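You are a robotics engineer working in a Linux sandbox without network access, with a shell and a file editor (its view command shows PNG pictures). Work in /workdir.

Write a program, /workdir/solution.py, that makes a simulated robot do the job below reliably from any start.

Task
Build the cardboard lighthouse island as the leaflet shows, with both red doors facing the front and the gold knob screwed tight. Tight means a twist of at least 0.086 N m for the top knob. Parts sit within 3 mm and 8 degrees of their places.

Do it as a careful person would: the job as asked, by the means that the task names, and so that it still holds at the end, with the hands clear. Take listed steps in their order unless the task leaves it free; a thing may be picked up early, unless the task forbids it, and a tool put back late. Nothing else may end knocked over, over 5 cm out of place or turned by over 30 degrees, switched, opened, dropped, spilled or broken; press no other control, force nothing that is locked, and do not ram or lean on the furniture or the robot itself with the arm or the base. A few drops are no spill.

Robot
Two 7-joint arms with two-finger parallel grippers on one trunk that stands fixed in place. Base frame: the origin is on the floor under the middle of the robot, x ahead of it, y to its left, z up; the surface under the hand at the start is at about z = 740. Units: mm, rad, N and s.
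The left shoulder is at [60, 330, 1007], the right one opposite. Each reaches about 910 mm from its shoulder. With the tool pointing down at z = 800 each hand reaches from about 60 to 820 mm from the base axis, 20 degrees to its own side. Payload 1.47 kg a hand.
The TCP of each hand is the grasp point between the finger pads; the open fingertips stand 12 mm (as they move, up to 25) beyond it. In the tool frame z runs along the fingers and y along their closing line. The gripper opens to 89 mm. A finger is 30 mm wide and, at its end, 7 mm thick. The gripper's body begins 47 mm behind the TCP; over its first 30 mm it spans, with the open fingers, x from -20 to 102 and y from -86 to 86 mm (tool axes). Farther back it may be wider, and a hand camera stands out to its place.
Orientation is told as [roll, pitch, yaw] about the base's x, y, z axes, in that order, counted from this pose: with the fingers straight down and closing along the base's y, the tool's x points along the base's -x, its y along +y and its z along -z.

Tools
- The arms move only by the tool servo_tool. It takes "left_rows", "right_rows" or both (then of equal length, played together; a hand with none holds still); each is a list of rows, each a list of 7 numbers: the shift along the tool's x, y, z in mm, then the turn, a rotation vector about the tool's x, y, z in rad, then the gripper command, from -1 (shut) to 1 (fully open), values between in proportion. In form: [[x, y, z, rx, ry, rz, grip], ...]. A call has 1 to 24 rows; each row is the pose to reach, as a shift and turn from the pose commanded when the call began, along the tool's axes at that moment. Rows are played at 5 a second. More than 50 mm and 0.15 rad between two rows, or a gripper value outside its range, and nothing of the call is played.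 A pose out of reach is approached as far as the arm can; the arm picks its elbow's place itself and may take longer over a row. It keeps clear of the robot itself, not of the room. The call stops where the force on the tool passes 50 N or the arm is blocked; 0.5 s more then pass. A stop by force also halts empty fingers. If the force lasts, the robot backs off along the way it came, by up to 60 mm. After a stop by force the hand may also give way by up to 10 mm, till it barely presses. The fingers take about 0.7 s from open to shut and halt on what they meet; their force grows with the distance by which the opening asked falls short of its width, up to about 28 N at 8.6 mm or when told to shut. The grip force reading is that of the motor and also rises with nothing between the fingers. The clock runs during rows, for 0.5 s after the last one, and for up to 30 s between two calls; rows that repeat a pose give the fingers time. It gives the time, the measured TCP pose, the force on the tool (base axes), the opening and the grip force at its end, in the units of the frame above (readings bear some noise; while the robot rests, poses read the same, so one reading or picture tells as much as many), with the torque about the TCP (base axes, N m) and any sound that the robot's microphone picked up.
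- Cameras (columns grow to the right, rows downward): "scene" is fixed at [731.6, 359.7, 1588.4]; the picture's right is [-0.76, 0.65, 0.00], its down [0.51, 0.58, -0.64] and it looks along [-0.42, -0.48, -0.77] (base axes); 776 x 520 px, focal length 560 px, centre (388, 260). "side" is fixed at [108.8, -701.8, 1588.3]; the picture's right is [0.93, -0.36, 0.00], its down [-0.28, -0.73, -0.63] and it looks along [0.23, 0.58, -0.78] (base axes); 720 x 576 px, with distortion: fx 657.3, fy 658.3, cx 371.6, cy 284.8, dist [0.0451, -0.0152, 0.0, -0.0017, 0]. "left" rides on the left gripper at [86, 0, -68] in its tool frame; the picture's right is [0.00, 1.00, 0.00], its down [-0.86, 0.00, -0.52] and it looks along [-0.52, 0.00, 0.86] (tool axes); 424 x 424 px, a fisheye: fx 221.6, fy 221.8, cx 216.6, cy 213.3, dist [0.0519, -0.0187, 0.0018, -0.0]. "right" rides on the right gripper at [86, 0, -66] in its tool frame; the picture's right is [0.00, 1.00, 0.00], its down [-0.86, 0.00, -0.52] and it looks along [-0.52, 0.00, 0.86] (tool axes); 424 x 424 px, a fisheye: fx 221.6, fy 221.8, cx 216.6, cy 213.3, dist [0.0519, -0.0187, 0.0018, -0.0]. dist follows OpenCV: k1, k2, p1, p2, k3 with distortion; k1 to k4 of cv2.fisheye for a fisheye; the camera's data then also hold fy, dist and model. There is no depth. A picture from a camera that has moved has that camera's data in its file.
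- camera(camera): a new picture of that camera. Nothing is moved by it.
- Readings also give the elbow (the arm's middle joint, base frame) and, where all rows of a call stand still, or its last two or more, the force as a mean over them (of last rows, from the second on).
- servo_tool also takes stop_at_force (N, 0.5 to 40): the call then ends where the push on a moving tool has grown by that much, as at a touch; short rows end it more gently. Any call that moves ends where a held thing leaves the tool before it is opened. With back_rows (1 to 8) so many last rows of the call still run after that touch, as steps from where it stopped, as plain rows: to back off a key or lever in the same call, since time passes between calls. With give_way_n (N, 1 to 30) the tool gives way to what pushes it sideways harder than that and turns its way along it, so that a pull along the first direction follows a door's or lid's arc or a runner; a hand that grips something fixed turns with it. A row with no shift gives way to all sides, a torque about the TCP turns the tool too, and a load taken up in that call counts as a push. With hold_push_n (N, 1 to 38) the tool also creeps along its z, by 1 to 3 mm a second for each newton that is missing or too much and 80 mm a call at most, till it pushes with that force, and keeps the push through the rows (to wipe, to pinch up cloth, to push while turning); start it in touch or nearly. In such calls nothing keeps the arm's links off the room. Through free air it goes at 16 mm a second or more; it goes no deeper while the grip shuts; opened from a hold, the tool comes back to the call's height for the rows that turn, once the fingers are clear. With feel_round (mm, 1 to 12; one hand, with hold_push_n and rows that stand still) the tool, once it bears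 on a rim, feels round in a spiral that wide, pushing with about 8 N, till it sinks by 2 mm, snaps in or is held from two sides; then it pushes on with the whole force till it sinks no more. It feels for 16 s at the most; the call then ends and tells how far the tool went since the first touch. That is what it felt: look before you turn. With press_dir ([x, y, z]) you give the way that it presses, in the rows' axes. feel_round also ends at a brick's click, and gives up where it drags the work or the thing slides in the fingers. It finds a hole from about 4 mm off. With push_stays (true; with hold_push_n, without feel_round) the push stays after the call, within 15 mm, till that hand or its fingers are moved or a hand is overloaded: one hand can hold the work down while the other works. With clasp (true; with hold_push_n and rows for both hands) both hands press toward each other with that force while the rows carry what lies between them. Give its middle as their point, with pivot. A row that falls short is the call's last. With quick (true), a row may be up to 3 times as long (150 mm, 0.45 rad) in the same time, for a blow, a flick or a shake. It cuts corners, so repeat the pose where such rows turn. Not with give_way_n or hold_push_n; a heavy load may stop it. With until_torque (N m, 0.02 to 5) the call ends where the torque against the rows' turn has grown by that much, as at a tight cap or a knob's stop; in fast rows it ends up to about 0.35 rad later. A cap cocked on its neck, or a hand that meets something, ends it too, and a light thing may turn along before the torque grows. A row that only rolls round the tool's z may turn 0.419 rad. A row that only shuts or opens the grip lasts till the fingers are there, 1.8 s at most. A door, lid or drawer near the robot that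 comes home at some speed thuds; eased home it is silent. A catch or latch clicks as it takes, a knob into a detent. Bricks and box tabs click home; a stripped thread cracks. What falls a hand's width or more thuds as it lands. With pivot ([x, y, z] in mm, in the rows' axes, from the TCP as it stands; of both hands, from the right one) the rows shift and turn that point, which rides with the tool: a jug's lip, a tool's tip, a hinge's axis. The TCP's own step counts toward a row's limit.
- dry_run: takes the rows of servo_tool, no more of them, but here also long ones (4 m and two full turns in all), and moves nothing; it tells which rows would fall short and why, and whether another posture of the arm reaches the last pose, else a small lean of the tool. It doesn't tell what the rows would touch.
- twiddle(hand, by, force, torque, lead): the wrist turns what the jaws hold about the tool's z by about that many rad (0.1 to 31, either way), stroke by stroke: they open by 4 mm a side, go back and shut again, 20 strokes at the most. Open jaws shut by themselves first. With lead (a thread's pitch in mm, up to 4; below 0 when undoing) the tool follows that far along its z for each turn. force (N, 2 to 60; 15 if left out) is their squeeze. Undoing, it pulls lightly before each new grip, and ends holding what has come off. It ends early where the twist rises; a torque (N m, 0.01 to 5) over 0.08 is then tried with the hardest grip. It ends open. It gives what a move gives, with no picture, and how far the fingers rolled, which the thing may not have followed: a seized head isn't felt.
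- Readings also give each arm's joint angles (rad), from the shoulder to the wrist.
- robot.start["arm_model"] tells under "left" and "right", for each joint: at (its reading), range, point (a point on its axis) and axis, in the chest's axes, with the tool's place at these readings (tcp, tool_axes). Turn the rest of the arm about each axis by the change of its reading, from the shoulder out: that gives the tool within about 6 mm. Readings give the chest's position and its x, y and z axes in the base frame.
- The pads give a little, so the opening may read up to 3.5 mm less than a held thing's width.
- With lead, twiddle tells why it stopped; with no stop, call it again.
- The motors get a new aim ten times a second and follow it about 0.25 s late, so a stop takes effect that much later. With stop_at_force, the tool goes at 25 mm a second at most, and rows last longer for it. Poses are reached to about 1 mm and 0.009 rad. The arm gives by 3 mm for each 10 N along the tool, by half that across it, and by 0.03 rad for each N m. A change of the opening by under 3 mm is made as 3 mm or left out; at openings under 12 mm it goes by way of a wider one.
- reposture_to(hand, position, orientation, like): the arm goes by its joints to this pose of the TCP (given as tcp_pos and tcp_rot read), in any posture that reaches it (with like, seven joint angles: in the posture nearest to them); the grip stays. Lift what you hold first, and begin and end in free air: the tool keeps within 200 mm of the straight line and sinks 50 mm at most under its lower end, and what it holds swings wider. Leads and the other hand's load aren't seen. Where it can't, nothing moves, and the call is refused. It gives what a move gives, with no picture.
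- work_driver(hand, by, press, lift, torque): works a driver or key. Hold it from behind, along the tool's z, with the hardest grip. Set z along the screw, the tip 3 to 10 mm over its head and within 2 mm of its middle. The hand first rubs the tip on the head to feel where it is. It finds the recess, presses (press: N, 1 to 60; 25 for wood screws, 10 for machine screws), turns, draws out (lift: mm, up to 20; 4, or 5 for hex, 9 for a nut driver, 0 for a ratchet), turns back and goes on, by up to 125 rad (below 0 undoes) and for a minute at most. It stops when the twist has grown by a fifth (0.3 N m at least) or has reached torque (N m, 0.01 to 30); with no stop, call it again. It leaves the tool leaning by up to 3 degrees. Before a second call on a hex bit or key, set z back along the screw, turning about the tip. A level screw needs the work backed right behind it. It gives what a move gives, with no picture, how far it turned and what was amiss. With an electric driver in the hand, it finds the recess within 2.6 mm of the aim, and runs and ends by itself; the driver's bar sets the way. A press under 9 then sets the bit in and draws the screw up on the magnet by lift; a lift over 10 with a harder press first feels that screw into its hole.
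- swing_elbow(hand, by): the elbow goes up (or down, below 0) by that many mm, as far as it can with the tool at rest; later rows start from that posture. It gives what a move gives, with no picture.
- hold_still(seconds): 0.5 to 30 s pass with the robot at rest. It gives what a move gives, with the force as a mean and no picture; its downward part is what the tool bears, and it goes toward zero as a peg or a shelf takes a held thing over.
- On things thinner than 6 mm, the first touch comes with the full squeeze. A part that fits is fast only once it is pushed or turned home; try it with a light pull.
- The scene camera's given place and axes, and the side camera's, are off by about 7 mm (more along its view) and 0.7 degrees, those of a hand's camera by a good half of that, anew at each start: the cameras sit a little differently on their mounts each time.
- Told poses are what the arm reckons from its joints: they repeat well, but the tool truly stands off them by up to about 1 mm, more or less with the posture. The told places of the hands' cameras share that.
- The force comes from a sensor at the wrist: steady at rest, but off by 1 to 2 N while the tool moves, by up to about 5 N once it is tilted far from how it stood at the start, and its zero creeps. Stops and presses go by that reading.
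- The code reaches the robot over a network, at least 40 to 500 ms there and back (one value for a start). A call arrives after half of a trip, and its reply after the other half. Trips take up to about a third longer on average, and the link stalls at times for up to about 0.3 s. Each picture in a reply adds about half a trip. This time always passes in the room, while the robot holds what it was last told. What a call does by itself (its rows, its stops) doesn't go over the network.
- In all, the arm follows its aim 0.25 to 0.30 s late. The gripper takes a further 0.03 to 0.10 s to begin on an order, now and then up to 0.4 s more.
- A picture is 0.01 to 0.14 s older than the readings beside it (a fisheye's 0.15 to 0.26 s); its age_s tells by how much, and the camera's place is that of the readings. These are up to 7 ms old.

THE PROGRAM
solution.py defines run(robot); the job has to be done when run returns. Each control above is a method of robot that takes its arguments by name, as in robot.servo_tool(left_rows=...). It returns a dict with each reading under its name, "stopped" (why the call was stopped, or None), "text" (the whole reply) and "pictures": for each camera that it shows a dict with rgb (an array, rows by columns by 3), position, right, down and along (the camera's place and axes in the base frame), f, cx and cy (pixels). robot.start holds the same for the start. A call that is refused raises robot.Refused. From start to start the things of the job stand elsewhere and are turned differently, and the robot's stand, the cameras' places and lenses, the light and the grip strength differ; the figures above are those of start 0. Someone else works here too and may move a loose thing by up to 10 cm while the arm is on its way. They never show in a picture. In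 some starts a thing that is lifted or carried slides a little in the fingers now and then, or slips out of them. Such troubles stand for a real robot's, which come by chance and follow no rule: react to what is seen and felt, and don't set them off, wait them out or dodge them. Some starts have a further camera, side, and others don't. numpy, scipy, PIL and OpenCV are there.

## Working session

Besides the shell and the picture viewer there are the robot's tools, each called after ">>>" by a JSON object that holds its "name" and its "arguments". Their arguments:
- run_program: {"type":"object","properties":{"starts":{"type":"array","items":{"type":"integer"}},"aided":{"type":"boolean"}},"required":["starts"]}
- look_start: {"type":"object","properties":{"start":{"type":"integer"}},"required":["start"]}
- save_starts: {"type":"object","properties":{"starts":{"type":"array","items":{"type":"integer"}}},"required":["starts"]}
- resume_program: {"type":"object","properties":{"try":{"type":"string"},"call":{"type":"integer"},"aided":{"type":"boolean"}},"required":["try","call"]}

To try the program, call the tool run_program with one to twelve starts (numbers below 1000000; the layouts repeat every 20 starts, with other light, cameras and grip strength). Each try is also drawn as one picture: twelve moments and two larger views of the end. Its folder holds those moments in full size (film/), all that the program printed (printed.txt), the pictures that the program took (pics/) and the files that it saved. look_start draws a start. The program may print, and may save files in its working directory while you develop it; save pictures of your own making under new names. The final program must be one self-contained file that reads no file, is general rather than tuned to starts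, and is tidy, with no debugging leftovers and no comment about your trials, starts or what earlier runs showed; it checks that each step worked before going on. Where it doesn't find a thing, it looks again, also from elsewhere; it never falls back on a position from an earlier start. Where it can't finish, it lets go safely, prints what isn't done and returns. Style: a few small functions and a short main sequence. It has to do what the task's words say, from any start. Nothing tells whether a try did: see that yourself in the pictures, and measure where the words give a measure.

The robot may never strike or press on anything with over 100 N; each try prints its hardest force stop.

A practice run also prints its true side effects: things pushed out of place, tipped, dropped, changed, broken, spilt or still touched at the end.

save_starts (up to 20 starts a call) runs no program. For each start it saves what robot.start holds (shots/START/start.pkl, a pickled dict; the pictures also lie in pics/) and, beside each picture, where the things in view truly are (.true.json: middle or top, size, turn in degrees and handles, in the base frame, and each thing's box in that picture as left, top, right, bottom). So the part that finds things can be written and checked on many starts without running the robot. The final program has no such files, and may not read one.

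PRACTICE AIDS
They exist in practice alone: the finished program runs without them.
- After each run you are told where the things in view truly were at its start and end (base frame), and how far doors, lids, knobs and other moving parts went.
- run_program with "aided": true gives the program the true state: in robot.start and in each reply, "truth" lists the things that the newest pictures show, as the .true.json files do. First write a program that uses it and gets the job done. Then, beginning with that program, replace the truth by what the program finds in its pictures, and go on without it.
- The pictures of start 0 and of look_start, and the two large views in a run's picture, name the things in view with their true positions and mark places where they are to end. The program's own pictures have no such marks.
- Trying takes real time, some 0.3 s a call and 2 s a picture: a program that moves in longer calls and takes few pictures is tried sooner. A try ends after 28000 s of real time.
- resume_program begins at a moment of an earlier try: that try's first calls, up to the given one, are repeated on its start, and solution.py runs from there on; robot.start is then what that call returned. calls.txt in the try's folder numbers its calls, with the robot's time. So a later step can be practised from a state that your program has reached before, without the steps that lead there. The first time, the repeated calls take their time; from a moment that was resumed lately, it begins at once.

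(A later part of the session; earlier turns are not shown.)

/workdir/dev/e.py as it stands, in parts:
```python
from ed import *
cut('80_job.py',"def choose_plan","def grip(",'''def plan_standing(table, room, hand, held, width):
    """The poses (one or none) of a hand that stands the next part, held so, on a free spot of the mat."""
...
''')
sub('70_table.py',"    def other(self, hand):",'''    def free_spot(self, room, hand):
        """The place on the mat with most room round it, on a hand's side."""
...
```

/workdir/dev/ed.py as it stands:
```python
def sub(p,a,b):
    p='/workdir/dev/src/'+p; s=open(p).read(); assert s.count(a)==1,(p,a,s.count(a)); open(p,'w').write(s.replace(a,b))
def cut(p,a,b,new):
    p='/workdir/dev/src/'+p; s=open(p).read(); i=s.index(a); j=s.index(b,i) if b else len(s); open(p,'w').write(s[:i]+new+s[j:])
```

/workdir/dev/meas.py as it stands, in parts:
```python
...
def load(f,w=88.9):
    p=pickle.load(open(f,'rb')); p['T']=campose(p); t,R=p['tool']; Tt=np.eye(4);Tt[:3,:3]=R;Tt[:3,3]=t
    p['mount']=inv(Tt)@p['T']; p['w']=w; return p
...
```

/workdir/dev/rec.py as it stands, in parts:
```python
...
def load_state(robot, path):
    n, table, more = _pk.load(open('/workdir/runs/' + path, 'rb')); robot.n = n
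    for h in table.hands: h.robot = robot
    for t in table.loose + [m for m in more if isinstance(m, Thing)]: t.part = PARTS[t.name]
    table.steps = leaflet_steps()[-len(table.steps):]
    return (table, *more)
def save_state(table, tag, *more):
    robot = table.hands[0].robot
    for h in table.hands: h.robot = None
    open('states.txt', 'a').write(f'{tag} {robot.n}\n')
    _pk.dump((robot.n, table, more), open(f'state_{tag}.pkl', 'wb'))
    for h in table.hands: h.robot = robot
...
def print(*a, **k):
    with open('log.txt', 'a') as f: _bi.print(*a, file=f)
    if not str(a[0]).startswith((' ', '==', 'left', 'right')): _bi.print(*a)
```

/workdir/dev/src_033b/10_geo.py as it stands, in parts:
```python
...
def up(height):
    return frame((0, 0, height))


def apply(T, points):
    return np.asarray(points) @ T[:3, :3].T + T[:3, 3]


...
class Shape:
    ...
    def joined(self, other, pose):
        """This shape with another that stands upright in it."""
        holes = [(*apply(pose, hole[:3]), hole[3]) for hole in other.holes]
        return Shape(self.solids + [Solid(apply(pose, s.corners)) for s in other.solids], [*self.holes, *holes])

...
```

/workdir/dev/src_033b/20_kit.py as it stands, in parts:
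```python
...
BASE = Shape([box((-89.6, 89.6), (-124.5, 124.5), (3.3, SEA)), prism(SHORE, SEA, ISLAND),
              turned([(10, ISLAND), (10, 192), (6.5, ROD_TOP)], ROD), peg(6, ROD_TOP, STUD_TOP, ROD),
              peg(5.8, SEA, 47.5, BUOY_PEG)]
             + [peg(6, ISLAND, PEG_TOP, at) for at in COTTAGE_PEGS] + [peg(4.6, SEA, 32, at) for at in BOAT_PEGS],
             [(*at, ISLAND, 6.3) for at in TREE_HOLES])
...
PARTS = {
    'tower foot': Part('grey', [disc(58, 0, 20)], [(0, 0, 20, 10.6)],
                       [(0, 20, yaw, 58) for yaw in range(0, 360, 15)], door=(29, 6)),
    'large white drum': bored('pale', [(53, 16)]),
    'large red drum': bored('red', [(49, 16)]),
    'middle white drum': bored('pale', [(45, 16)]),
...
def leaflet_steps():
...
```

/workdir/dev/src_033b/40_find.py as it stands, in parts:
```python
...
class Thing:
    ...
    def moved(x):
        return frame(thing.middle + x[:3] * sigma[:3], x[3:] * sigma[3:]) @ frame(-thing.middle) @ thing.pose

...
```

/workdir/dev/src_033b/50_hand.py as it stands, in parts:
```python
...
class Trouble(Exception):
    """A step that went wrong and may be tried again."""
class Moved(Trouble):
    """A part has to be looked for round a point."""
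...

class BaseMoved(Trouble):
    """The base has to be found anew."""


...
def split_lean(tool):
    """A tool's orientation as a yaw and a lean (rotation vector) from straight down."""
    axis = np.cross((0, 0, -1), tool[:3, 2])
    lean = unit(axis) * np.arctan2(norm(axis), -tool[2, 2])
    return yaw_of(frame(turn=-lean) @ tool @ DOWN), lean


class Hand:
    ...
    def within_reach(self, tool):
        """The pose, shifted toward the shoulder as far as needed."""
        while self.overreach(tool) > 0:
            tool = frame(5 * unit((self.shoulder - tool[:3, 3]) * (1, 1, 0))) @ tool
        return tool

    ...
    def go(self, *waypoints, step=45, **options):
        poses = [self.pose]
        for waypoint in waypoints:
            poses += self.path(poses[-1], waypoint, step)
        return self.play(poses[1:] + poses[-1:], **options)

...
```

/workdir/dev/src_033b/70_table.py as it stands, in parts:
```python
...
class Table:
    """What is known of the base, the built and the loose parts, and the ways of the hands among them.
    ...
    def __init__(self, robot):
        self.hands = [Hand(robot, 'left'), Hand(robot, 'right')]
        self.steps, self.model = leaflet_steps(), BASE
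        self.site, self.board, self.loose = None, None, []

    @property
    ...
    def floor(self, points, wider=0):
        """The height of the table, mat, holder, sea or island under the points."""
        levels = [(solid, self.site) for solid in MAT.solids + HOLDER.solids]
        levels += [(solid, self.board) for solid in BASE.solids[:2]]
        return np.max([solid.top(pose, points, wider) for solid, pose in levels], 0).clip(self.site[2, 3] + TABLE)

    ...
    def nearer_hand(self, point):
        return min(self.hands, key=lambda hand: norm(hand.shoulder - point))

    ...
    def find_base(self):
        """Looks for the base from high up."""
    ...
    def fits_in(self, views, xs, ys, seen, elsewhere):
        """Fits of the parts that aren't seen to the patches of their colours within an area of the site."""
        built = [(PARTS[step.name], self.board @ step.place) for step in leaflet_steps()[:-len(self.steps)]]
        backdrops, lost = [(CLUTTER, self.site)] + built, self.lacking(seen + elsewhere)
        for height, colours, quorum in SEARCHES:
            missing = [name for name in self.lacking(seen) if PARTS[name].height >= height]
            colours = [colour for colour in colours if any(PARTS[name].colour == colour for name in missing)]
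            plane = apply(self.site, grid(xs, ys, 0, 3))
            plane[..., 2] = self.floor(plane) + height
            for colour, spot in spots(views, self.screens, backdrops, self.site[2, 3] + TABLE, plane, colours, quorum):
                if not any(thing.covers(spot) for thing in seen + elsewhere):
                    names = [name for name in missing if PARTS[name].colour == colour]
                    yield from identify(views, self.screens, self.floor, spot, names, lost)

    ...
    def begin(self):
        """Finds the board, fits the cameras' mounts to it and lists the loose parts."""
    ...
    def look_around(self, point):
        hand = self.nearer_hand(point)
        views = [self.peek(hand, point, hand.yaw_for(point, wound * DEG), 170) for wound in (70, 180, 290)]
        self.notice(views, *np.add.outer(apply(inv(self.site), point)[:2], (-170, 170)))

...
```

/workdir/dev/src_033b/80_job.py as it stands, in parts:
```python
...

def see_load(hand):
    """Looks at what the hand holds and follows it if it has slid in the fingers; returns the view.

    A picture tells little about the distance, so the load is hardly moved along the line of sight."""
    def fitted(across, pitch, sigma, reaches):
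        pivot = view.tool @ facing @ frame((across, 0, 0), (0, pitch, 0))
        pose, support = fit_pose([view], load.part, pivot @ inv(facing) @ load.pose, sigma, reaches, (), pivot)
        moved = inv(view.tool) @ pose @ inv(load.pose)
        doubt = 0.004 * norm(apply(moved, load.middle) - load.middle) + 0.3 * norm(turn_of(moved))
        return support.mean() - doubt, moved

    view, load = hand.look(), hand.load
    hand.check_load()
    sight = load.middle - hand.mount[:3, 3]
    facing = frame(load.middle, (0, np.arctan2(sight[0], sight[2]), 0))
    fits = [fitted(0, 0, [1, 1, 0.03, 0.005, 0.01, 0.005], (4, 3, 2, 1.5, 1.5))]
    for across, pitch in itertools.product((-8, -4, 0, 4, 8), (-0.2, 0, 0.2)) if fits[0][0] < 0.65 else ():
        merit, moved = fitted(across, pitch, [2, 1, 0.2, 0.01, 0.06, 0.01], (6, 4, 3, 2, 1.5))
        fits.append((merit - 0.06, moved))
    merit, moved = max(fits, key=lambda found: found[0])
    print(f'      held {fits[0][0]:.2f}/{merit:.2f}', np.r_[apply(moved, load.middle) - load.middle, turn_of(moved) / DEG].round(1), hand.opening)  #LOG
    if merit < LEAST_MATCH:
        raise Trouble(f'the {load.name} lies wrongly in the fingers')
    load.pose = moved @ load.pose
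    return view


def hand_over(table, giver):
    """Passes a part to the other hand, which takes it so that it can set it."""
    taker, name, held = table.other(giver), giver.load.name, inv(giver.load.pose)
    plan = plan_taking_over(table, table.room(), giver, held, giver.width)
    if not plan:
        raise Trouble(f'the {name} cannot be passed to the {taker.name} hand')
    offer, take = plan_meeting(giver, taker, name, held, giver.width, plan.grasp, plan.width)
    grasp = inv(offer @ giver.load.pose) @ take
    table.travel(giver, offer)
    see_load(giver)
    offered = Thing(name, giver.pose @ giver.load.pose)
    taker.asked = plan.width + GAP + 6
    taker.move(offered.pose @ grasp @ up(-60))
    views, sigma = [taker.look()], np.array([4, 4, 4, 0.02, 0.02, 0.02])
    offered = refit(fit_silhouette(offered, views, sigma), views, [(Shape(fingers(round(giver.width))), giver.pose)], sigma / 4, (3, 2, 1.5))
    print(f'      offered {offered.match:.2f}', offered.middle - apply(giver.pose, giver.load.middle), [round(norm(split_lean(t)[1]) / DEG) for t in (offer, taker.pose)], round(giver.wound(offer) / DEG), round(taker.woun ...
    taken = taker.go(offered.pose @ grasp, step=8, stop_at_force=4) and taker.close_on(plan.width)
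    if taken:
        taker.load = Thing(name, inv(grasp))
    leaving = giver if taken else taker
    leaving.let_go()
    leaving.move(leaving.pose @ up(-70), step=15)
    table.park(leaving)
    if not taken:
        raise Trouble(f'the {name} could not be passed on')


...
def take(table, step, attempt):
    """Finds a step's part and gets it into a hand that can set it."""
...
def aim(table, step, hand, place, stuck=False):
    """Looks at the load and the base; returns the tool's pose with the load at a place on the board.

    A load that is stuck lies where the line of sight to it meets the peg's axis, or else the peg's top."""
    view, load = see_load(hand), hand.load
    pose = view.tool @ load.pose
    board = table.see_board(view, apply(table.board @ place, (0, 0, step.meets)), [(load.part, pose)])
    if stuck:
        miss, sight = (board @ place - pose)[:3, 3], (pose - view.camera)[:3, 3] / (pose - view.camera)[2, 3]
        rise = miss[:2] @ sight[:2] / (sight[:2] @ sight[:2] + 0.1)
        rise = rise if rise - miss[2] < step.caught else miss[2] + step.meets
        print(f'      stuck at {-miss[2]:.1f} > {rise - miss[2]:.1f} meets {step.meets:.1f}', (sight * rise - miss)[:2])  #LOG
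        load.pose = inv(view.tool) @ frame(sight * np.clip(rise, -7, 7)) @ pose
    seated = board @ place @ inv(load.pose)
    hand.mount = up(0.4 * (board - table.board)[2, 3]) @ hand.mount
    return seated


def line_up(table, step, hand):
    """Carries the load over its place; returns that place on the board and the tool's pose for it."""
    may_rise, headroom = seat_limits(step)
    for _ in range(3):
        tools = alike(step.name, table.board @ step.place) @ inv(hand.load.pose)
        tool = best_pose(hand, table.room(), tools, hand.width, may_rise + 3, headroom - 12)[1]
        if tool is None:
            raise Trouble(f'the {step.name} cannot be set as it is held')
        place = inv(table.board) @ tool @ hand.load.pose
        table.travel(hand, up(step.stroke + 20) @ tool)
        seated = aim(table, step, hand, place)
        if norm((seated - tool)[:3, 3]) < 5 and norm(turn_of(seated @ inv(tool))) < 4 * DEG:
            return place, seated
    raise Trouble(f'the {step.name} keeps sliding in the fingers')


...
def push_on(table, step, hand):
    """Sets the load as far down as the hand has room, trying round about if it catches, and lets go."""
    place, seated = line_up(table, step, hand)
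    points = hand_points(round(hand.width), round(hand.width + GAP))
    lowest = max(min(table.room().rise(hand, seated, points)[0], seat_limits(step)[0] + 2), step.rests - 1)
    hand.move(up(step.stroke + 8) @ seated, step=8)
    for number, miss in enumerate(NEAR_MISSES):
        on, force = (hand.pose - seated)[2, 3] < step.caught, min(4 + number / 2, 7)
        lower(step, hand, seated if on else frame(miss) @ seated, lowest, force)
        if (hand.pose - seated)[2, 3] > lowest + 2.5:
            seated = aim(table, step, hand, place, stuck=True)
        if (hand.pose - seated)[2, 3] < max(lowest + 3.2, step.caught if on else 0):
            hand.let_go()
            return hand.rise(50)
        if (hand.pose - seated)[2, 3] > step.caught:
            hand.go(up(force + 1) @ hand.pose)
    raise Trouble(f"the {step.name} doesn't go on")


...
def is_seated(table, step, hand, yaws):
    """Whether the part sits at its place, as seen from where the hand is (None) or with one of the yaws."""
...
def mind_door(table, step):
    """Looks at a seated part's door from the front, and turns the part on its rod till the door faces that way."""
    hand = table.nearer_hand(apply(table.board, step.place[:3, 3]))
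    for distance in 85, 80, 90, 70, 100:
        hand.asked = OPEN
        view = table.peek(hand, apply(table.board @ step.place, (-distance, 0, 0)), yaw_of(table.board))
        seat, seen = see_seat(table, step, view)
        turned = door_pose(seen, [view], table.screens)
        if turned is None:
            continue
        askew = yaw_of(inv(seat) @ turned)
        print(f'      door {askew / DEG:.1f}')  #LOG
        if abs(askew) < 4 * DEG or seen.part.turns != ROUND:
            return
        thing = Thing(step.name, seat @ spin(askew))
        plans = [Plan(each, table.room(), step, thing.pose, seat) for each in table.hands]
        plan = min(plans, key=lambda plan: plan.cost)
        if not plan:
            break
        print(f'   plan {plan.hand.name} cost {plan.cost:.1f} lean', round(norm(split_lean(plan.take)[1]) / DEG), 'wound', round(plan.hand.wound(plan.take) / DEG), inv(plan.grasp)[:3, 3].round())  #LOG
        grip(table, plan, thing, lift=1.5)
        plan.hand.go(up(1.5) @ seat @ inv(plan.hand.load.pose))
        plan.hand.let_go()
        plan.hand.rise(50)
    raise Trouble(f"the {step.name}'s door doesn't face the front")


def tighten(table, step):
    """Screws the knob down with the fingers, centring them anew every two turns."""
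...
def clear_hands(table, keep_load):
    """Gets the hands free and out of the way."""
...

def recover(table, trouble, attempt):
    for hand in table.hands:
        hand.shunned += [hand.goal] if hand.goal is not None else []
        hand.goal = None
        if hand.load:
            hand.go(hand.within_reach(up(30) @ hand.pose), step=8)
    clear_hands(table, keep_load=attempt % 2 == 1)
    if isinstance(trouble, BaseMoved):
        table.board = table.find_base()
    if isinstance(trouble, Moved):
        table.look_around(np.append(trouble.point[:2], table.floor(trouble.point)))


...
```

```bash
cd /workdir; cp dev/solution_033.py solution.py; cat dev/src/30_view.py dev/src/40_find.py
```

```text
# ---------------------------------------------------------------- pictures and edge fitting

HUES = {'tan': (0, 0.03), 'pale': (-0.18, -0.22), 'red': (0.75, -0.12), 'orange': (0.37, 0.49), 'yellow': (0, 0.7),
        'green': (-0.62, 0.24), 'blue': (-0.7, -0.55)}


def camera_frame(picture):
    u, _, v = np.linalg.svd(np.array([picture['right'], picture['down'], picture['along']], float).T)
    T = frame(picture['position'])
    T[:3, :3] = u @ v
    return T


def sample(image, pixels):
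    pixels = np.asarray(pixels, np.float32)
    rows = pixels.reshape(len(pixels), -1, 2)
    return cv2.remap(image, rows, None, cv2.INTER_LINEAR).reshape(pixels.shape[:-1] + image.shape[2:])


class View:
    """A hand camera's picture with the poses of the tool and the camera; tan is the mat's usual tone in it."""

    def __init__(self, picture, tool, mount, opening, tan=None):
        self.lens = {key: picture[key] for key in ('f', 'fy', 'cx', 'cy', 'dist')}
        self.rgb = picture['rgb'].astype(np.float32)
        self.tool, self.camera, self.tan = tool, tool @ mount, tan
        self.screens = [(Shape(fingers(round(opening)) + [PALM]), tool)]

    def contrast(self):
        """Brightness and two colour differences at twice the size, for finding edges."""
        red, green, blue = np.moveaxis(self.rgb, -1, 0)
        contrast = np.dstack([(red + green + blue) / 3, (red - green) * 1.2, (blue - (red + green) / 2) * 1.2])
        return cv2.resize(contrast, None, fx=2, fy=2, interpolation=cv2.INTER_CUBIC)

    def tones(self):
        """Two measures of hue and one of brightness for each pixel."""
        smooth = cv2.GaussianBlur(self.rgb, (0, 0), 0.7)
        red, green, blue = np.moveaxis(np.log(smooth + 4) + 0.45 * (smooth / 255) ** 6, -1, 0)
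        return np.dstack([red - green, green - blue, (red + green + blue) / 3])

    def mat_tones(self, board):
        points = apply(board, grid((-200, 140), (-350, 350), 0, 8).reshape(-1, 3))
        return sample(self.tones(), self.pixels(points))[self.sees(points, [(BASE, board), (LEAFLET, board)])]

    def colours(self):
        """A mask for each colour of the parts, judged against the tan of the mat."""
        tone = self.tones() - self.tan
        near = tone[(norm(tone[..., :2], axis=-1) < 0.07) & (abs(tone[..., 2]) < 0.7)]
        tone = tone - (np.median(near, 0) if len(near) > 3000 else 0)
        nearest = np.argmin([norm(tone[..., :2] - hue, axis=-1) for hue in HUES.values()], 0)
        masks = {name: nearest == i for i, name in enumerate(HUES)}
        masks['gold'] = norm(tone[..., :2] - (0.1, 0.47), axis=-1) < 0.23
        masks['black'] = masks['pale'] & (tone[..., 2] < -0.3)
        masks['grey'] = masks['pale'] & (abs(tone[..., 2] + 0.2) < 0.75)
        masks['cream'] = (masks['pale'] | masks['tan']) & (tone[..., :2].sum(-1) < -0.1) & (tone[..., 2] > -0.55)
        masks['pale'] &= tone[..., 2] > -0.55
        bright = np.log(self.rgb[..., 1] + 4)
        grain = cv2.GaussianBlur(abs(bright - cv2.GaussianBlur(bright, (0, 0), 1.5)), (0, 0), 2.5)
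        patches = ndimage.label(ndimage.binary_opening(masks['green'] & (grain < 0.03), iterations=4))[0]
        shore = ndimage.binary_dilation(ndimage.binary_opening(masks['blue'], iterations=2), iterations=8)
        lawn = (patches > 0) & (np.bincount(patches.ravel(), 1 + 8 * shore.ravel())[patches] > 2500)
        masks['fir'] = masks['green'] & ~ndimage.binary_dilation(lawn, iterations=4)
        return {name: mask.astype(np.uint8) for name, mask in masks.items()}

    def project(self, points):
        """Pixels of points given in the camera's frame."""
        lens, k = self.lens, self.lens['dist']
        off_axis = np.hypot(points[..., 0], points[..., 1]) + 1e-9
        angle = np.arctan2(off_axis, points[..., 2]).clip(0, 1.6)
        bent = angle * (1 + k[0] * angle ** 2 + k[1] * angle ** 4 + k[2] * angle ** 6 + k[3] * angle ** 8)
        return points[..., :2] * (bent / off_axis)[..., None] * (lens['f'], lens['fy']) + (lens['cx'], lens['cy'])

    def pixels(self, points):
        return self.project(apply(inv(self.camera), points))

    def sees(self, points, screens=()):
        """Which points lie in the picture, hidden neither by the hand nor by (shape, pose) screens."""
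        pixels, size = self.pixels(points), np.array(self.rgb.shape[1::-1])
        seen = (norm(pixels - size / 2, axis=1) < 0.53 * size[0]) & ((pixels > 4) & (pixels < size - 5)).all(1)
        for shape, pose in [*self.screens, *screens]:
            back = inv(pose)
            seen[seen] = ~shape.hides(apply(back, points[seen]), apply(back, self.camera[:3, 3]))
        return seen

    def colour_counts(self, part, pose):
        """The pixels of a part's colour and all pixels, in its silhouette and in a band round it."""
        corners = [self.pixels(apply(pose, solid.corners)) for solid in part.coloured]
        low = np.maximum(np.vstack(corners).min(0).astype(int) - 5, 0)
        high = np.maximum(np.vstack(corners).max(0).astype(int) + 6, 0)
        mask = self.colours[part.colour][low[1]:high[1], low[0]:high[0]]
        if min(mask.shape) < 8:
            return np.zeros(4)
        inside = np.zeros(mask.shape, np.uint8)
        for pixels in corners:
            cv2.fillConvexPoly(inside, cv2.convexHull(np.int32((pixels - low) * 16)), 1, shift=4)
        band = cv2.dilate(inside, np.ones((7, 7))) - inside
        return np.array([(mask * inside).sum(), inside.sum(), (mask * band).sum(), band.sum()], float)

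    def edges(self, pixels, normals, reach):
        """The offset (px) and strength of the likeliest edge along each normal."""
        steps = np.arange(-reach - 1, reach + 1.01, 0.25)
        line = pixels[:, None] + steps[:, None] * normals[:, None]
        along = (normals[:, ::-1] * (1, -1))[:, None]
        profile = sum(sample(self.contrast, (line + a * along) * 2 + 0.5) for a in (-0.8, 0, 0.8)) / 3
        slope, steps = norm(profile[:, 6:] - profile[:, :-6], axis=-1), steps[4:-4]
        peaks = (slope[:, 1:-1] >= slope[:, :-2]) & (slope[:, 1:-1] >= slope[:, 2:])
        merit = peaks * slope[:, 1:-1] * np.exp(-(steps / reach) ** 2)
        best, row = merit.argmax(1), np.arange(len(pixels))
        a, b, c = (slope[row, best + i] for i in range(3))
        fine = np.clip(0.5 * (a - c) / np.minimum(a - 2 * b + c, -1e-6), -1, 1)
        return steps[best] + 0.25 * fine, b * peaks[row, best]


def match_outline(view, shape, to_camera, screens, reach):
    """A shape's visible outline points, the picture's edges next to them, the normals and weights."""
    eye = inv(to_camera)[:3, 3]
    distance = norm(eye - shape.corners.mean(0))
    points, directions = shape.outline(eye, max(distance / 130, np.ptp(shape.corners, axis=0).max() / 90))
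    seen = view.sees(apply(view.camera @ to_camera, points), screens)
    points, directions = points[seen], directions[seen]
    if not len(points):
        return points, np.zeros((0, 2)), np.zeros((0, 2)), np.zeros(0), np.zeros(0)
    pixels = view.project(apply(to_camera, points))
    tangents = view.project(apply(to_camera, points + 0.2 * directions)) - pixels
    normals = unit(tangents)[:, ::-1] * (1, -1)
    offsets, strengths = view.edges(pixels, normals, reach)
    return points, pixels + offsets[:, None] * normals, normals, np.clip((strengths - 3) / 18, 0, 1), offsets


def fit(sights, placing, sigma, reaches):
    """Fits parameters with prior 0 +- sigma to the edges in (view, shape, screens) sights.

    placing(parameters) gives each shape's pose in its camera's frame. Returns the parameters and, for each
    outline point, how well it lies on an edge (0 to 1)."""
    sigma = np.asarray(sigma, float)
    x = np.zeros(len(sigma))

    def misses(at):
        return np.concatenate([((view.project(apply(T, m[0])) - m[1]) * m[2]).sum(1)
                               for (view, _, _), T, m in zip(sights, placing(at * sigma), matches)])

    for reach in reaches:
        matches = [match_outline(view, shape, T, screens, reach)
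                   for (view, shape, screens), T in zip(sights, placing(x * sigma))]
        trust, miss = np.concatenate([m[3] for m in matches]), misses(x)
        if len(miss) < 10:
            return x * sigma, np.zeros(1)
        slopes = np.stack([misses(x + step) - miss for step in 1e-3 * np.eye(len(x))], 1) / 1e-3
        step = np.zeros(len(x))
        for _ in range(6):
            weights = trust / (1 + ((miss + slopes @ step) / (0.25 * reach)) ** 2) / (0.4 * reach) ** 2
            step = -np.linalg.solve(slopes.T @ (slopes * weights[:, None]) + np.eye(len(x)),
                                    slopes.T @ (weights * miss) + x)
        x += step
    return x * sigma, np.sqrt(trust) * np.exp(-((miss + slopes @ step) / 0.7) ** 2)


def fit_pose(views, shape, pose, sigma, reaches, screens=(), pivot=None):
    """Refines a pose by shifts along and turns about the axes of a pivot frame, by default at the shape's middle."""
    pivot = frame(apply(pose, shape.middle)) if pivot is None else pivot
    before, after = [inv(view.camera) @ pivot for view in views], inv(pivot) @ pose

    def placing(x):
        moved = frame(x[:3], x[3:]) @ after
        return [T @ moved for T in before]

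    x, support = fit([(view, shape, screens) for view in views], placing, sigma, reaches)
    return pivot @ frame(x[:3], x[3:]) @ after, support


def spot_base(view):
    """The board's rough pose from the blue sea and the green island in it, or None."""
    step = 3
    plane = grid((50, 950), (-600, 600), MAT_GUESS + SEA, step)
    red, green, blue = np.moveaxis(sample(view.rgb, view.pixels(plane)) + 8, -1, 0)
    sea, land = (blue > 1.5 * red) & (blue > 1.1 * green), (green > 1.3 * red) & (green > 1.1 * blue)
    both = cv2.morphologyEx((sea | land).astype(np.uint8), cv2.MORPH_CLOSE, np.ones((3, 3)))
    count, labels = cv2.connectedComponents(cv2.morphologyEx(both, cv2.MORPH_OPEN, np.ones((5, 5))))
    worth = [min((sea & (labels == i)).sum(), (land & (labels == i)).sum()) for i in range(1, count)]
    if max(worth, default=0) * step ** 2 < 8000:
        return None
    patch = labels == 1 + np.argmax(worth)
    middle, size, angle = cv2.minAreaRect(plane[patch & sea][:, :2].astype(np.float32))
    if abs(max(size) - 249) > 30 or abs(min(size) - 179) > 25:
        return None
    yaw = angle * DEG + (np.pi / 2 if size[0] > size[1] else 0)
    if (plane[patch & land][:, :2].mean(0) - middle) @ (np.cos(yaw), np.sin(yaw)) < 0:
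        yaw += np.pi
    return frame((*middle, MAT_GUESS), (0, 0, wrap(yaw)))


def fit_mount(sights, told, error_of):
    """The camera's place on the hand, the errors of the joints' readings and the board's pose.

    sights are (view, the board's pose in its camera, weight); error_of gives what joint errors do to a view."""
    def unpack(x):
        return told @ frame(4 * x[:3], 0.007 * x[3:6]), 0.002 * x[6:13], start @ frame(x[13:16], (0, 0, x[16] / 100))

    def misses(x):
        mount, errors, board = unpack(x)
        gaps = [(inv(board) @ error_of(view, errors) @ view.tool @ mount @ seen, weight) for view, seen, weight in sights]
        return np.concatenate([x[:13], x[15:16]] + [w * np.r_[T[:3, 3] / 0.4, turn_of(T) / 0.004] for T, w in gaps])

    start = sights[0][0].camera @ sights[0][1]
    start = frame((*start[:2, 3], MAT_GUESS), (0, 0, yaw_of(start)))
    return unpack(optimize.least_squares(misses, np.zeros(17), loss='soft_l1').x)


def calibrate_views(views, told, error_of):
    """Sets the views' cameras right; returns the camera's place on the hand and the board's pose, or None."""
    guesses = [spot_base(view) for view in views[:4]]
    for doubt, reaches in (10, (8, 6, 4, 3, 2, 1.5)), (3, (5, 4, 3, 2, 1.5)), (2, (3, 2, 1.5)):
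        fits = [(view, *fit_pose([view], BASE, guess, [doubt] * 3 + [0.015] * 3, reaches))
                for view, guess in zip(views, guesses) if guess is not None]
        sights = [(view, inv(view.camera) @ pose, min(support.sum() / 700, 1))
                  for view, pose, support in fits if support.mean() > 0.6]
        if len(sights) < 3:
            return None
        mount, errors, board = fit_mount(sights, told, error_of)
        for view in views:
            view.camera = error_of(view, errors) @ view.tool @ mount
        guesses = [board] * len(views)
    print('   calibration', np.round([s.mean() for _, _, s in fits], 2), errors * 1000, board[:3, 3], mount[:3, 3])  #LOG
    return mount, board


# ---------------------------------------------------------------- finding parts

LEAST_MATCH, FAIR_MATCH, SURE_MATCH = 0.25, 0.4, 0.55


class Thing:
    """A part at a pose, with how well the pictures match it (0 to 1) and how much of them it explains."""

    def __init__(self, name, pose, match=1.0, evidence=0.0):
        self.name, self.part, self.pose, self.match, self.evidence = name, PARTS[name], pose, match, evidence

    @property
    def middle(self):
        return apply(self.pose, self.part.middle)

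    @property
    def tilted(self):
        return abs(self.pose[2, 2]) < np.cos(6 * DEG)

    def covers(self, point, margin=8):
        """Whether a point lies within the thing's outline as seen from above."""
        return any(solid.top(self.pose, point, margin) > -np.inf for solid in self.part.coloured)


def best_views(views, points, screens, count=4):
    """The nearest views that show most of the points."""
    distances = [norm(view.camera[:3, 3] - points.mean(0)) for view in views]
    clear = [i for i in np.argsort(distances) if views[i].sees(points, screens).mean() > 0.7]
    return [views[i] for i in clear[:count] if distances[i] < 1.6 * distances[clear[0]]]


def colour_match(views, part, pose):
    """The share of a part's silhouettes that has its colour, less that of the bands round them."""
    hits, area, spill, band = sum(view.colour_counts(part, pose) for view in views)
    return hits / max(area, 1) - spill / max(band, 1)


def fit_silhouette(thing, views, sigma):
    """Moves a thing till its silhouette covers its colour best."""
    def moved(x):
        return frame(thing.middle + x[:3] * sigma[:3], x[3:] * sigma[3:]) @ frame(-thing.middle) @ thing.pose

    best = optimize.minimize(lambda x: 0.004 * x @ x - colour_match(views, thing.part, moved(x)), np.zeros(6),
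                             method='Nelder-Mead', options={'initial_simplex': np.eye(7, 6) - 0.15, 'maxfev': 160})
    return Thing(thing.name, moved(best.x))


def refit(thing, views, screens, sigma, reaches, pivot=None, least_colour=0):
    pivot = frame(thing.middle) if pivot is None else pivot
    pose, support = fit_pose(views, thing.part, thing.pose, sigma, reaches, screens, pivot)
    colour = np.sqrt(max(colour_match(views, thing.part, pose), least_colour))
    return Thing(thing.name, pose, colour * support.mean(), colour * (support - 0.33).sum())


def spots(views, screens, backdrops, table_height, plane, colours, quorum):
    """Colour and middle of each patch on a grid of points that a quorum of the views agree on.

    What is seen against one of the backdrops doesn't count."""
    def weight(view):
        rays = points - view.camera[:3, 3]
        behind = points + rays * (table_height - 1 - points[:, 2:]) / np.minimum(rays[:, 2:], -1)
        return (view.sees(points, screens) & view.sees(behind, backdrops)) / norm(rays, axis=1) ** 4

    points, step = plane.reshape(-1, 3), norm((plane[0, 0] - plane[0, 1])[:2])
    weights = np.array([weight(view) for view in views])
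    weights = (weights / (weights.sum(0) + 1e-13)).reshape(len(views), *plane.shape[:2])
    pixels = [view.pixels(plane) for view in views]
    for colour in colours:
        share = sum(w * sample(view.colours[colour], at) for view, w, at in zip(views, weights, pixels))
        depth = ndimage.gaussian_filter(ndimage.distance_transform_edt(ndimage.binary_fill_holes(share > quorum)), 1)
        peaks = (depth == ndimage.maximum_filter(depth, 30 // step)) & (depth * step > 3) & (depth * step < 36)
        for peak in map(tuple, np.argwhere(peaks)):
            core = (norm(plane - plane[peak], axis=-1) < 25) & (depth > 0.7 * depth[peak])
            if peaks[peak]:
                peaks[core] = False
                yield colour, plane[core].mean(0)


def resting(name, floor, spot, turn):
    """A part that is turned so and rests at a spot; floor gives the heights under points."""
    part, pose = PARTS[name], turn.copy()
    pose[:2, 3] = (spot - apply(turn, part.middle))[:2]
    corners = apply(pose, np.vstack([part.corners, (part.corners + np.roll(part.corners, 9, 0)) / 2]))
    return Thing(name, up(np.max(floor(corners) - corners[:, 2])) @ pose)


def standing_guesses(name, floor, spot):
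    """The ways a part may stand at a spot, level, in the holder or over an edge, with the doubt in height and tilt."""
    part, around = PARTS[name], ring(28, 0, count=16)
    uphill = unit((floor(spot + around) - floor(spot)) @ around)
    on_edge = floor(spot + 28 * uphill) > floor(spot - 6 * uphill) + 1
    for yaw in np.arange(0, 360 / part.turns, 30) * DEG:
        for raised in (0, HOLDER_BOTTOM, HOLDER_BOTTOM - HOLDER_TOP) if part.stem else (0,):
            level = resting(name, floor, spot, spin(yaw))
            level.pose[2, 3] = floor(spot) + raised
            yield level, (0.5, 0.03) if part.stem else (0.05, 0.003)
        for lean in (14 * DEG, 26 * DEG) if on_edge else ():
            yield resting(name, floor, spot, frame(turn=lean * np.cross(uphill, (0, 0, 1))) @ spin(yaw)), (1.5, 0.08)


def fallen_guesses(name, floor, spot):
    """The ways in which a part may lean, lie or stand on its head at a spot."""
    part = PARTS[name]
    for tilt, roll in itertools.product((35, 65, 90, 115, 150, 180), range(0, 360 // part.turns, 90)):
        for yaw in range(0, 360 // part.turns if tilt == 180 else 360, 30) if tilt <= 90 or not part.plain else ():
            turn = spin(yaw * DEG) @ frame(turn=(0, tilt * DEG, 0)) @ spin(roll * DEG)
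            yield resting(name, floor, spot, turn), (3, 0.12)


def is_steady(thing, floor):
    """Whether a thing neither floats nor sinks in, and has its middle over where it touches the floor."""
    points = apply(thing.pose, thing.part.points)
    gaps = points[:, 2] - floor(points, -2)
    touching = cv2.convexHull(np.float32(points[gaps < gaps.min() + 2.5, :2]))
    return abs(gaps.min()) < 3 and cv2.pointPolygonTest(touching, thing.middle[:2].tolist(), True) > -2.5


def best_fit(views, screens, floor, guesses, count):
    """Fits so many of the guesses that cover their colour best; returns the best fit in a list, if there is one."""
    scored = [(colour_match(views, thing.part, thing.pose), thing, doubt) for thing, doubt in guesses]
    fits = []
    for colour, thing, (height, tilt) in sorted(scored, key=lambda guess: -guess[0])[:count]:
        sigma = np.array([5, 5, height, tilt, tilt, 0.3])
        if colour > 0.15:
            fits.append(refit(fit_silhouette(thing, views, sigma), views, screens, sigma / 4, (3, 2, 1.5)))
        if colour > 0.25 and height < 2:
            fits.append(refit(thing, views, screens, sigma, (5, 4, 3, 2, 1.5)))
    for thing in fits:
        if tilt_of(thing.pose) > 10 * DEG:
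            thing.evidence *= 0.8 if is_steady(thing, floor) else 0.4
    return sorted(fits, key=lambda thing: -thing.evidence)[:1]


def identify(views, screens, floor, spot, names, lost):
    """Fits of the named parts at a spot; if none of them stands there plainly, the lost ones may have fallen."""
    views, fits = best_views(views, ring(15, spot[2], spot, 8), screens), []
    best = functools.partial(best_fit, views, screens, floor)
    for name in names if views else ():
        fits += best(standing_guesses(name, floor, spot), 3)
    for name in lost if views and all(thing.match < SURE_MATCH for thing in fits) else ():
        for rough in best(fallen_guesses(name, floor, spot), 3) if name in names else ():
            fits += [rough] + best(fallen_guesses(name, floor, rough.middle), max(48 // PARTS[name].turns, 12))
            fits += best(standing_guesses(name, floor, rough.middle), 3)
    return fits


def wall_redness(views, screens, part, poses, heights):
    """For each of a part's poses, how red its wall is at these heights where the door would be."""
    depth, half_width = part.door
    patch = [(-depth, y, z) for y in np.linspace(-half_width, half_width, 7) for z in heights]
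    points, outward = np.array([apply(pose, patch) for pose in poses]), -np.array(poses)[:, :3, 0]
    red, weight = np.zeros(len(poses)), np.zeros(len(poses))
    for view in views:
        rays = view.camera[:3, 3] - points.mean(1)
        facing = (unit(rays) * outward).sum(1) * view.sees(points.mean(1), screens)
        share = (facing > 0.25) * facing / norm(rays, axis=1) ** 4
        tint = np.log(sample(view.rgb, view.pixels(points)) + 4).mean(1) @ (1, -1, 0) - view.tan[0]
        red, weight = red + share * tint, weight + share
    return red / (weight + 1e-20)


def door_pose(thing, views, screens):
    """A thing's pose with the door on its -x side and reaching to its underside; None if no view shows the door."""
    part, redness = thing.part, functools.partial(wall_redness, views, screens, thing.part)
    turns = np.arange(0, 360, 2 if part.turns == ROUND else 180) * DEG
    red = redness([thing.pose @ spin(turn) for turn in turns], part.height / 2 + np.arange(-4, 4, 2))
    if red.max() < 0.12:
        return None
    near = (abs(wrap(turns - turns[red.argmax()])) < 0.5) * (red - 0.6 * red.max()).clip(0)
    pose = thing.pose @ spin(np.angle(near @ np.exp(1j * turns)))
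    flipped = pose @ part.flip @ spin(np.pi)
    low, high = redness([pose, flipped], (2.5, 3.5))
    print('      red', round(red.max(), 2), round(low, 2), round(high, 2))  #LOG
    return flipped if high > low + 0.2 else pose
```

```bash
cd /workdir/dev; cat > e1.py <<'EOF'
from ed import *
sub('50_hand.py', '''class BaseMoved(Trouble):''', '''class Misheld(Trouble):
    """The load has to be put down and taken anew."""


class BaseMoved(Trouble):''')
sub('70_table.py', '''        self.steps, self.model = leaflet_steps(), BASE
        self.site, self.board, self.loose = None, None, []
''', '''        self.steps, self.done, self.model = leaflet_steps(), [], BASE
        self.site, self.board, self.loose = None, None, []

    def tick_off(self):
        step = self.steps.pop(0)
        self.done.append(step)
        self.model = self.model.joined(PARTS[step.name], step.place)

    def take_back(self, name):
        """Makes a step that was done the next one again."""
        again = next(step for step in self.done if step.name == name)
        others = [step for step in self.done if step is not again]
        self.steps, self.done, self.model = others + [again] + self.steps, [], BASE
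        for _ in others:
            self.tick_off()
        return again

    def spot_of(self, step):
        return apply(self.board, step.place[:3, 3])
''')
sub('70_table.py', "for step in leaflet_steps()[:-len(self.steps)]]", "for step in self.done]")
s=open('src/80_job.py').read()
s=s.replace("apply(table.board, step.place[:3, 3])","table.spot_of(step)")
open('src/80_job.py','w').write(s)
sub('80_job.py', '''def see_load(hand):
    """Looks at what the hand holds and follows it if it has slid in the fingers; returns the view.

    A picture tells little about the distance, so the load is hardly moved along the line of sight."""''', '''def see_load(hand, touching=False):
    """Looks at what the hand holds and follows it if it has slid in the fingers; returns the view.

    A picture tells little about the distance, so the load is hardly moved along the line of sight. A far slide is
    looked for only in free air, and not for the sail, which shows its edge."""''')
sub('80_job.py', '''    for across, pitch in itertools.product((-8, -4, 0, 4, 8), (-0.2, 0, 0.2)) if fits[0][0] < 0.65 else ():
''', '''    doubtful = fits[0][0] < 0.65 and not touching and load.name != 'sail'
    for across, pitch in itertools.product((-8, -4, 0, 4, 8), (-0.2, 0, 0.2)) if doubtful else ():
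''')
sub('80_job.py', "raise Trouble(f'the {load.name} lies wrongly", "raise Misheld(f'the {load.name} lies wrongly")
sub('80_job.py', "view, load = see_load(hand), hand.load", "view, load = see_load(hand, stuck), hand.load")
sub('80_job.py', "raise Trouble(f'the {step.name} cannot be set as", "raise Misheld(f'the {step.name} cannot be set as")
sub('80_job.py', "raise Trouble(f'the {step.name} keeps sliding", "raise Misheld(f'the {step.name} keeps sliding")
sub('80_job.py', '''raise Trouble(f"the {step.name} doesn't go on")''', '''raise Misheld(f"the {step.name} doesn't go on")''')
sub('80_job.py', "raise Trouble(f'the {name} cannot be passed to", "raise Misheld(f'the {name} cannot be passed to")
cut('80_job.py', 'def recover(', None, '''def mind_boat(table):
    """Looks whether the sail has drawn the boat off its pegs; if so, the boat is the next step again."""
    step = table.take_back('boat')
    if is_seated(table, step, table.nearer_hand(table.spot_of(step)), [0, np.pi / 2, -np.pi / 2]):
        return table.tick_off()
    print('The boat is off its pegs.')
    table.look_around(table.spot_of(step))


def recover(table, trouble, attempt):
    """Frees the hands and finds again what a trouble may have moved."""
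    for hand in table.hands:
        hand.shunned += [hand.goal] if hand.goal is not None else []
        hand.goal = None
        if hand.load:
            hand.go(hand.within_reach(up(30) @ hand.pose), step=8)
    clear_hands(table, keep_load=attempt % 2 == 1 and not isinstance(trouble, Misheld))
    if isinstance(trouble, BaseMoved):
        table.board = table.find_base()
    if isinstance(trouble, Moved):
        table.look_around(np.append(trouble.point[:2], table.floor(trouble.point)))
    if table.steps[0].name == 'sail' and not any(hand.load for hand in table.hands):
        mind_boat(table)


def set_part(table, step, attempt):
    """Gets a step's part to its place, going on from however the last attempt ended."""
    if not any(hand.load for hand in table.hands):
        if attempt and is_seated(table, step, table.nearer_hand(table.spot_of(step)), [attempt - 1]):
            return
        take(table, step, attempt)
    hand = next(hand for hand in table.hands if hand.load)
    push_on(table, step, hand)
    yaw = split_lean(hand.pose)[0]
    if not is_seated(table, step, hand, [None, 0, yaw + np.pi / 2, yaw - np.pi / 2]):
        raise Moved(f'the {step.name} is not at its place', table.spot_of(step))


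def do_step(table, step, attempt):
    set_part(table, step, attempt)
    if PARTS[step.name].door:
        mind_door(table, step)
    if step.name == 'gold knob':
        tighten(table, step)
    table.tick_off()


def advance(table):
    """Gets one step further in the leaflet, trying again as long as that makes sense."""
    print('==', table.steps[0].name, table.hands[0].robot.n, round(max(h.reply['time_s'] for h in table.hands)))  #LOG
    done, last = len(table.done), None
    for hand in table.hands:
        hand.goal, hand.shunned = None, []
    for attempt in range(12):
        try:
            if last:
                recover(table, last, attempt)
            while len(table.done) <= done:
                do_step(table, table.steps[0], attempt)
            return
        except Trouble as trouble:
            print(f'Trouble with the {table.steps[0].name}: {trouble}.')
            last = trouble
    raise last


def run(robot):
    table = Table(robot)
    try:
        table.begin()
        finish(table)  #LOG
    except Trouble as trouble:  #LOG
        print(f'Nothing is built: {trouble}.')  #LOG
  #LOG
  #LOG
def finish(table):  #LOG
    try:  #LOG
        while table.steps:
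            save_state(table, len(table.steps))  #LOG
            advance(table)
        print('The lighthouse island is built.')
    except Trouble as trouble:
        print(f'Stopping, as {trouble}. Not done:', ', '.join(step.name for step in table.steps))
    try:
        clear_hands(table, keep_load=False)
    except Trouble as trouble:
        print(f'The hands are not clear: {trouble}.')
''')
EOF
python3 e1.py && sed -i 's/    table.steps = leaflet_steps()\[-len(table.steps):\]/    table.steps = leaflet_steps()[-len(table.steps):]; table.done = leaflet_steps()[:-len(table.steps)]/' rec.py && cat dv.py && grep -n "reaches\|drag\|new chimney\|again chimney" ../runs/033_start111/log.txt | tail -20
```

```text
# dev helpers
import sys,pickle,json,glob,time; sys.path.insert(0,'/workdir/dev')
from sol import *
np.set_printoptions(precision=2,suppress=True,linewidth=190)
Step.__new__.__defaults__ = (0, 0)
def truth(s):
    out={}
    for f in glob.glob(f'/workdir/shots/{s%20}/pics/*.true.json'):
        for t in json.load(open(f))['things']: out[(t['name'],tuple(t['centre']))]=t
    return list(out.values())
SURV={0:'010',10:'010',12:'010',1:'011',3:'011',4:'011',11:'012',14:'012',19:'012'}
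def survey(s):
    import os
    c=f'/tmp/surv{s}.pkl'
    if not os.path.exists(c):
        d=pickle.load(open(f'/workdir/runs/{SURV[s]}_start{s}/survey.pkl','rb')); o=[]
        for n,(board,l) in d.items():
            mount=l[0][2]
            if SURV[s]=='010': mount=up(board[2,3]-749)@mount; board=up(749-board[2,3])@board
            views=[View(p,t,mount,OPEN) for p,t,_ in l]
            pl=lambda x:[inv(v.tool@mount@frame(x[:3],x[3:6]))@board@frame(x[6:9],x[9:]) for v in views]
            x,sup=fit([(v,BASE,()) for v in views],pl,[3,3,3,.01,.01,.01,3,3,.1 if SURV[s]=='010' else 3,.001,.001,.02],(4,3,2,1.5,1.5))
            mount=mount@frame(x[:3],x[3:6]); board=board@frame(x[6:9],x[9:]); print(s,n,board[:3,3],turn_of(board)*1000,round(sup.mean(),2))
            o+=[(p,t,mount) for p,t,_ in l]
        pickle.dump((board,o),open(c,'wb'))
    board,o=pickle.load(open(c,'rb'))
    return board,[View(p,t,m,OPEN) for p,t,m in o]
def records(run):
    f=open(f'/workdir/runs/{run}/rec.pkl','rb'); o=[]
    while True:
        try: o.append(pickle.load(f))
        except EOFError: return o
def overlay(view,items,z=3,centre=None,size=120):
    im=cv2.resize(view.rgb.clip(0,255).astype(np.uint8)[:,:,::-1],None,fx=z,fy=z,interpolation=cv2.INTER_CUBIC)
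    for sh,T in items:
        pts,_=sh.outline(apply(inv(T),view.camera[:3,3]),max(1.2,norm(T[:3,3]-view.camera[:3,3])/90))
        for u in (view.pixels(apply(T,pts))+.5)*z-.5: cv2.circle(im,tuple(np.round(u).astype(int)),1 if z>3 else 0,(255,0,255),-1)
    if centre is not None:
        c=np.clip(view.pixels(np.array([centre]))[0].astype(int),size//2,424-size//2)*z; h=size*z//2; im=im[c[1]-h:c[1]+h,c[0]-h:c[0]+h]
    return im
def sheet(f,ims,n):
    ims=list(ims)
    while len(ims)%n: ims.append(ims[0]*0)
    cv2.imwrite(f,np.vstack([np.hstack(ims[i:i+n]) for i in range(0,len(ims),n)]))
def state(path):
    n,t,more=pickle.load(open('/workdir/runs/'+path,'rb'))
    for x in t.loose+[m for m in more if isinstance(m,Thing)]: x.part=PARTS[x.name]
    t.steps=leaflet_steps()[-len(t.steps):]
    for h in t.hands: h.shunned=[]
    return (t,*more)
def run_views(run,table,off=0):
    """(call, hand, View) of each picture of a run"""
    R=[r for r in records(run) if not isinstance(r[2],str)]; op={'left':OPEN,'right':OPEN}; out=[]
    for i,(k,kw,rep) in enumerate(R):
        if k=='camera':
            if kw['camera'] not in op: continue
            h=table.hands[kw['camera']=='right']; p=rep['pictures'][h.name]
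            out.append((i+off,h.name,View(p,camera_frame(p)@inv(h.told_mount),h.mount,op[h.name],getattr(h,"tan",None))))
        elif 'left_grip_width' in rep: op={n:rep[n+'_grip_width'] for n in op}
    return out
def with_tan(run,t,off=0):
    V=run_views(run,t,off)
    for h in t.hands:
        if getattr(h,'tan',None) is None: h.tan=np.median(np.vstack([v.mat_tones(t.site) for v in [v for i,m,v in V if m==h.name][:8]]),0)
        for i,m,v in V:
            if m==h.name: v.tan=h.tan
    return V
def calls(run): return {int(l.split()[0]):int(l.split()[1]) for l in open(f'/workdir/runs/{run}/states.txt')}
def last_state(run):
    c=calls(run); k=min(c); t,=state(f'{run}/state_{k}.pkl'); return t,c[k]
def drop_calls(run):
    R=[r for r in records(run) if not isinstance(r[2],str)]; last={}; out=[]
    for i,(k,kw,rep) in enumerate(R):
        if k=='servo_tool':
            h='left' if 'left_rows' in kw else 'right'; rows=kw[h+'_rows']
            if (len(rows)>2 and rows[-1][-1]>last.get(h,9)+0.19 and rows[-1][-1]<last.get(h,9)+0.21 and R[i-1][2].get(h+'_gripper_force',0)>5) or 'left the tool' in rep['text']: out.append(i)
            last[h]=rows[-1][-1]
    return out
def at_step(run,k,keep):
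    t,=state(f'{run}/state_20.pkl'); A=leaflet_steps()
    for s in A[:k]: t.model=t.model.joined(PARTS[s.name],s.place)
    t.steps=A[k:]; names=[s.name for s in t.steps]; t.loose=[x for x in t.loose if x.name in names and (x.name!=A[k].name or keep(x))]
    for h in t.hands: h.goal=None
    return t,[x for x in t.loose if x.name==A[k].name][0]
23:      new chimney pot 0.68 [350.37 -51.65 756.73] 0
95:      again chimney pot 0.68>0.62 [-0.41  0.03  0.  ]
127:      again chimney pot 0.71>0.83 [-0.59 -0.18  0.  ]
230:      again chimney pot 0.62>0.62 [ 0.15 -0.44 -0.  ]
259:      again chimney pot 0.83>0.73 [ 1.17  0.7  -0.  ]
263:      new chimney pot 0.57 [580.69 162.6  755.23] 89
266:      again chimney pot 0.57>0.67 [ 0.21  0.23 -0.04]
267:   drag left [580.89 162.83 787.22] [-13.52  32.65   0.  ] [0. 0. 0.]
269:      new chimney pot 0.53 [566.97 162.92 755.62] 87
272:      again chimney pot 0.53>0.68 [0.25 0.15 0.2 ]
273:Trouble with the chimney pot: no hand reaches the chimney pot.
276:      again chimney pot 0.62>0.73 [-0.38  1.38 -0.  ]
285:      new chimney pot 0.49 [567.39 162.42 757.24] 90
286:      again chimney pot 0.49>0.58 [-0.21 -0.65 -0.53]
287:      again chimney pot 0.58>0.58 [ 0.15  1.69 -1.76]
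288:Trouble with the chimney pot: no hand reaches the chimney pot.
291:      new chimney pot 0.33 [567.93 162.57 754.52] 9
292:      again chimney pot 0.33>0.21 [-0.46 -1.19 -0.08]
293:      new chimney pot 0.53 [566.8  162.28 755.41] 87
294:      again chimney pot 0.53>0.65 [0.46 0.63 0.24]
```

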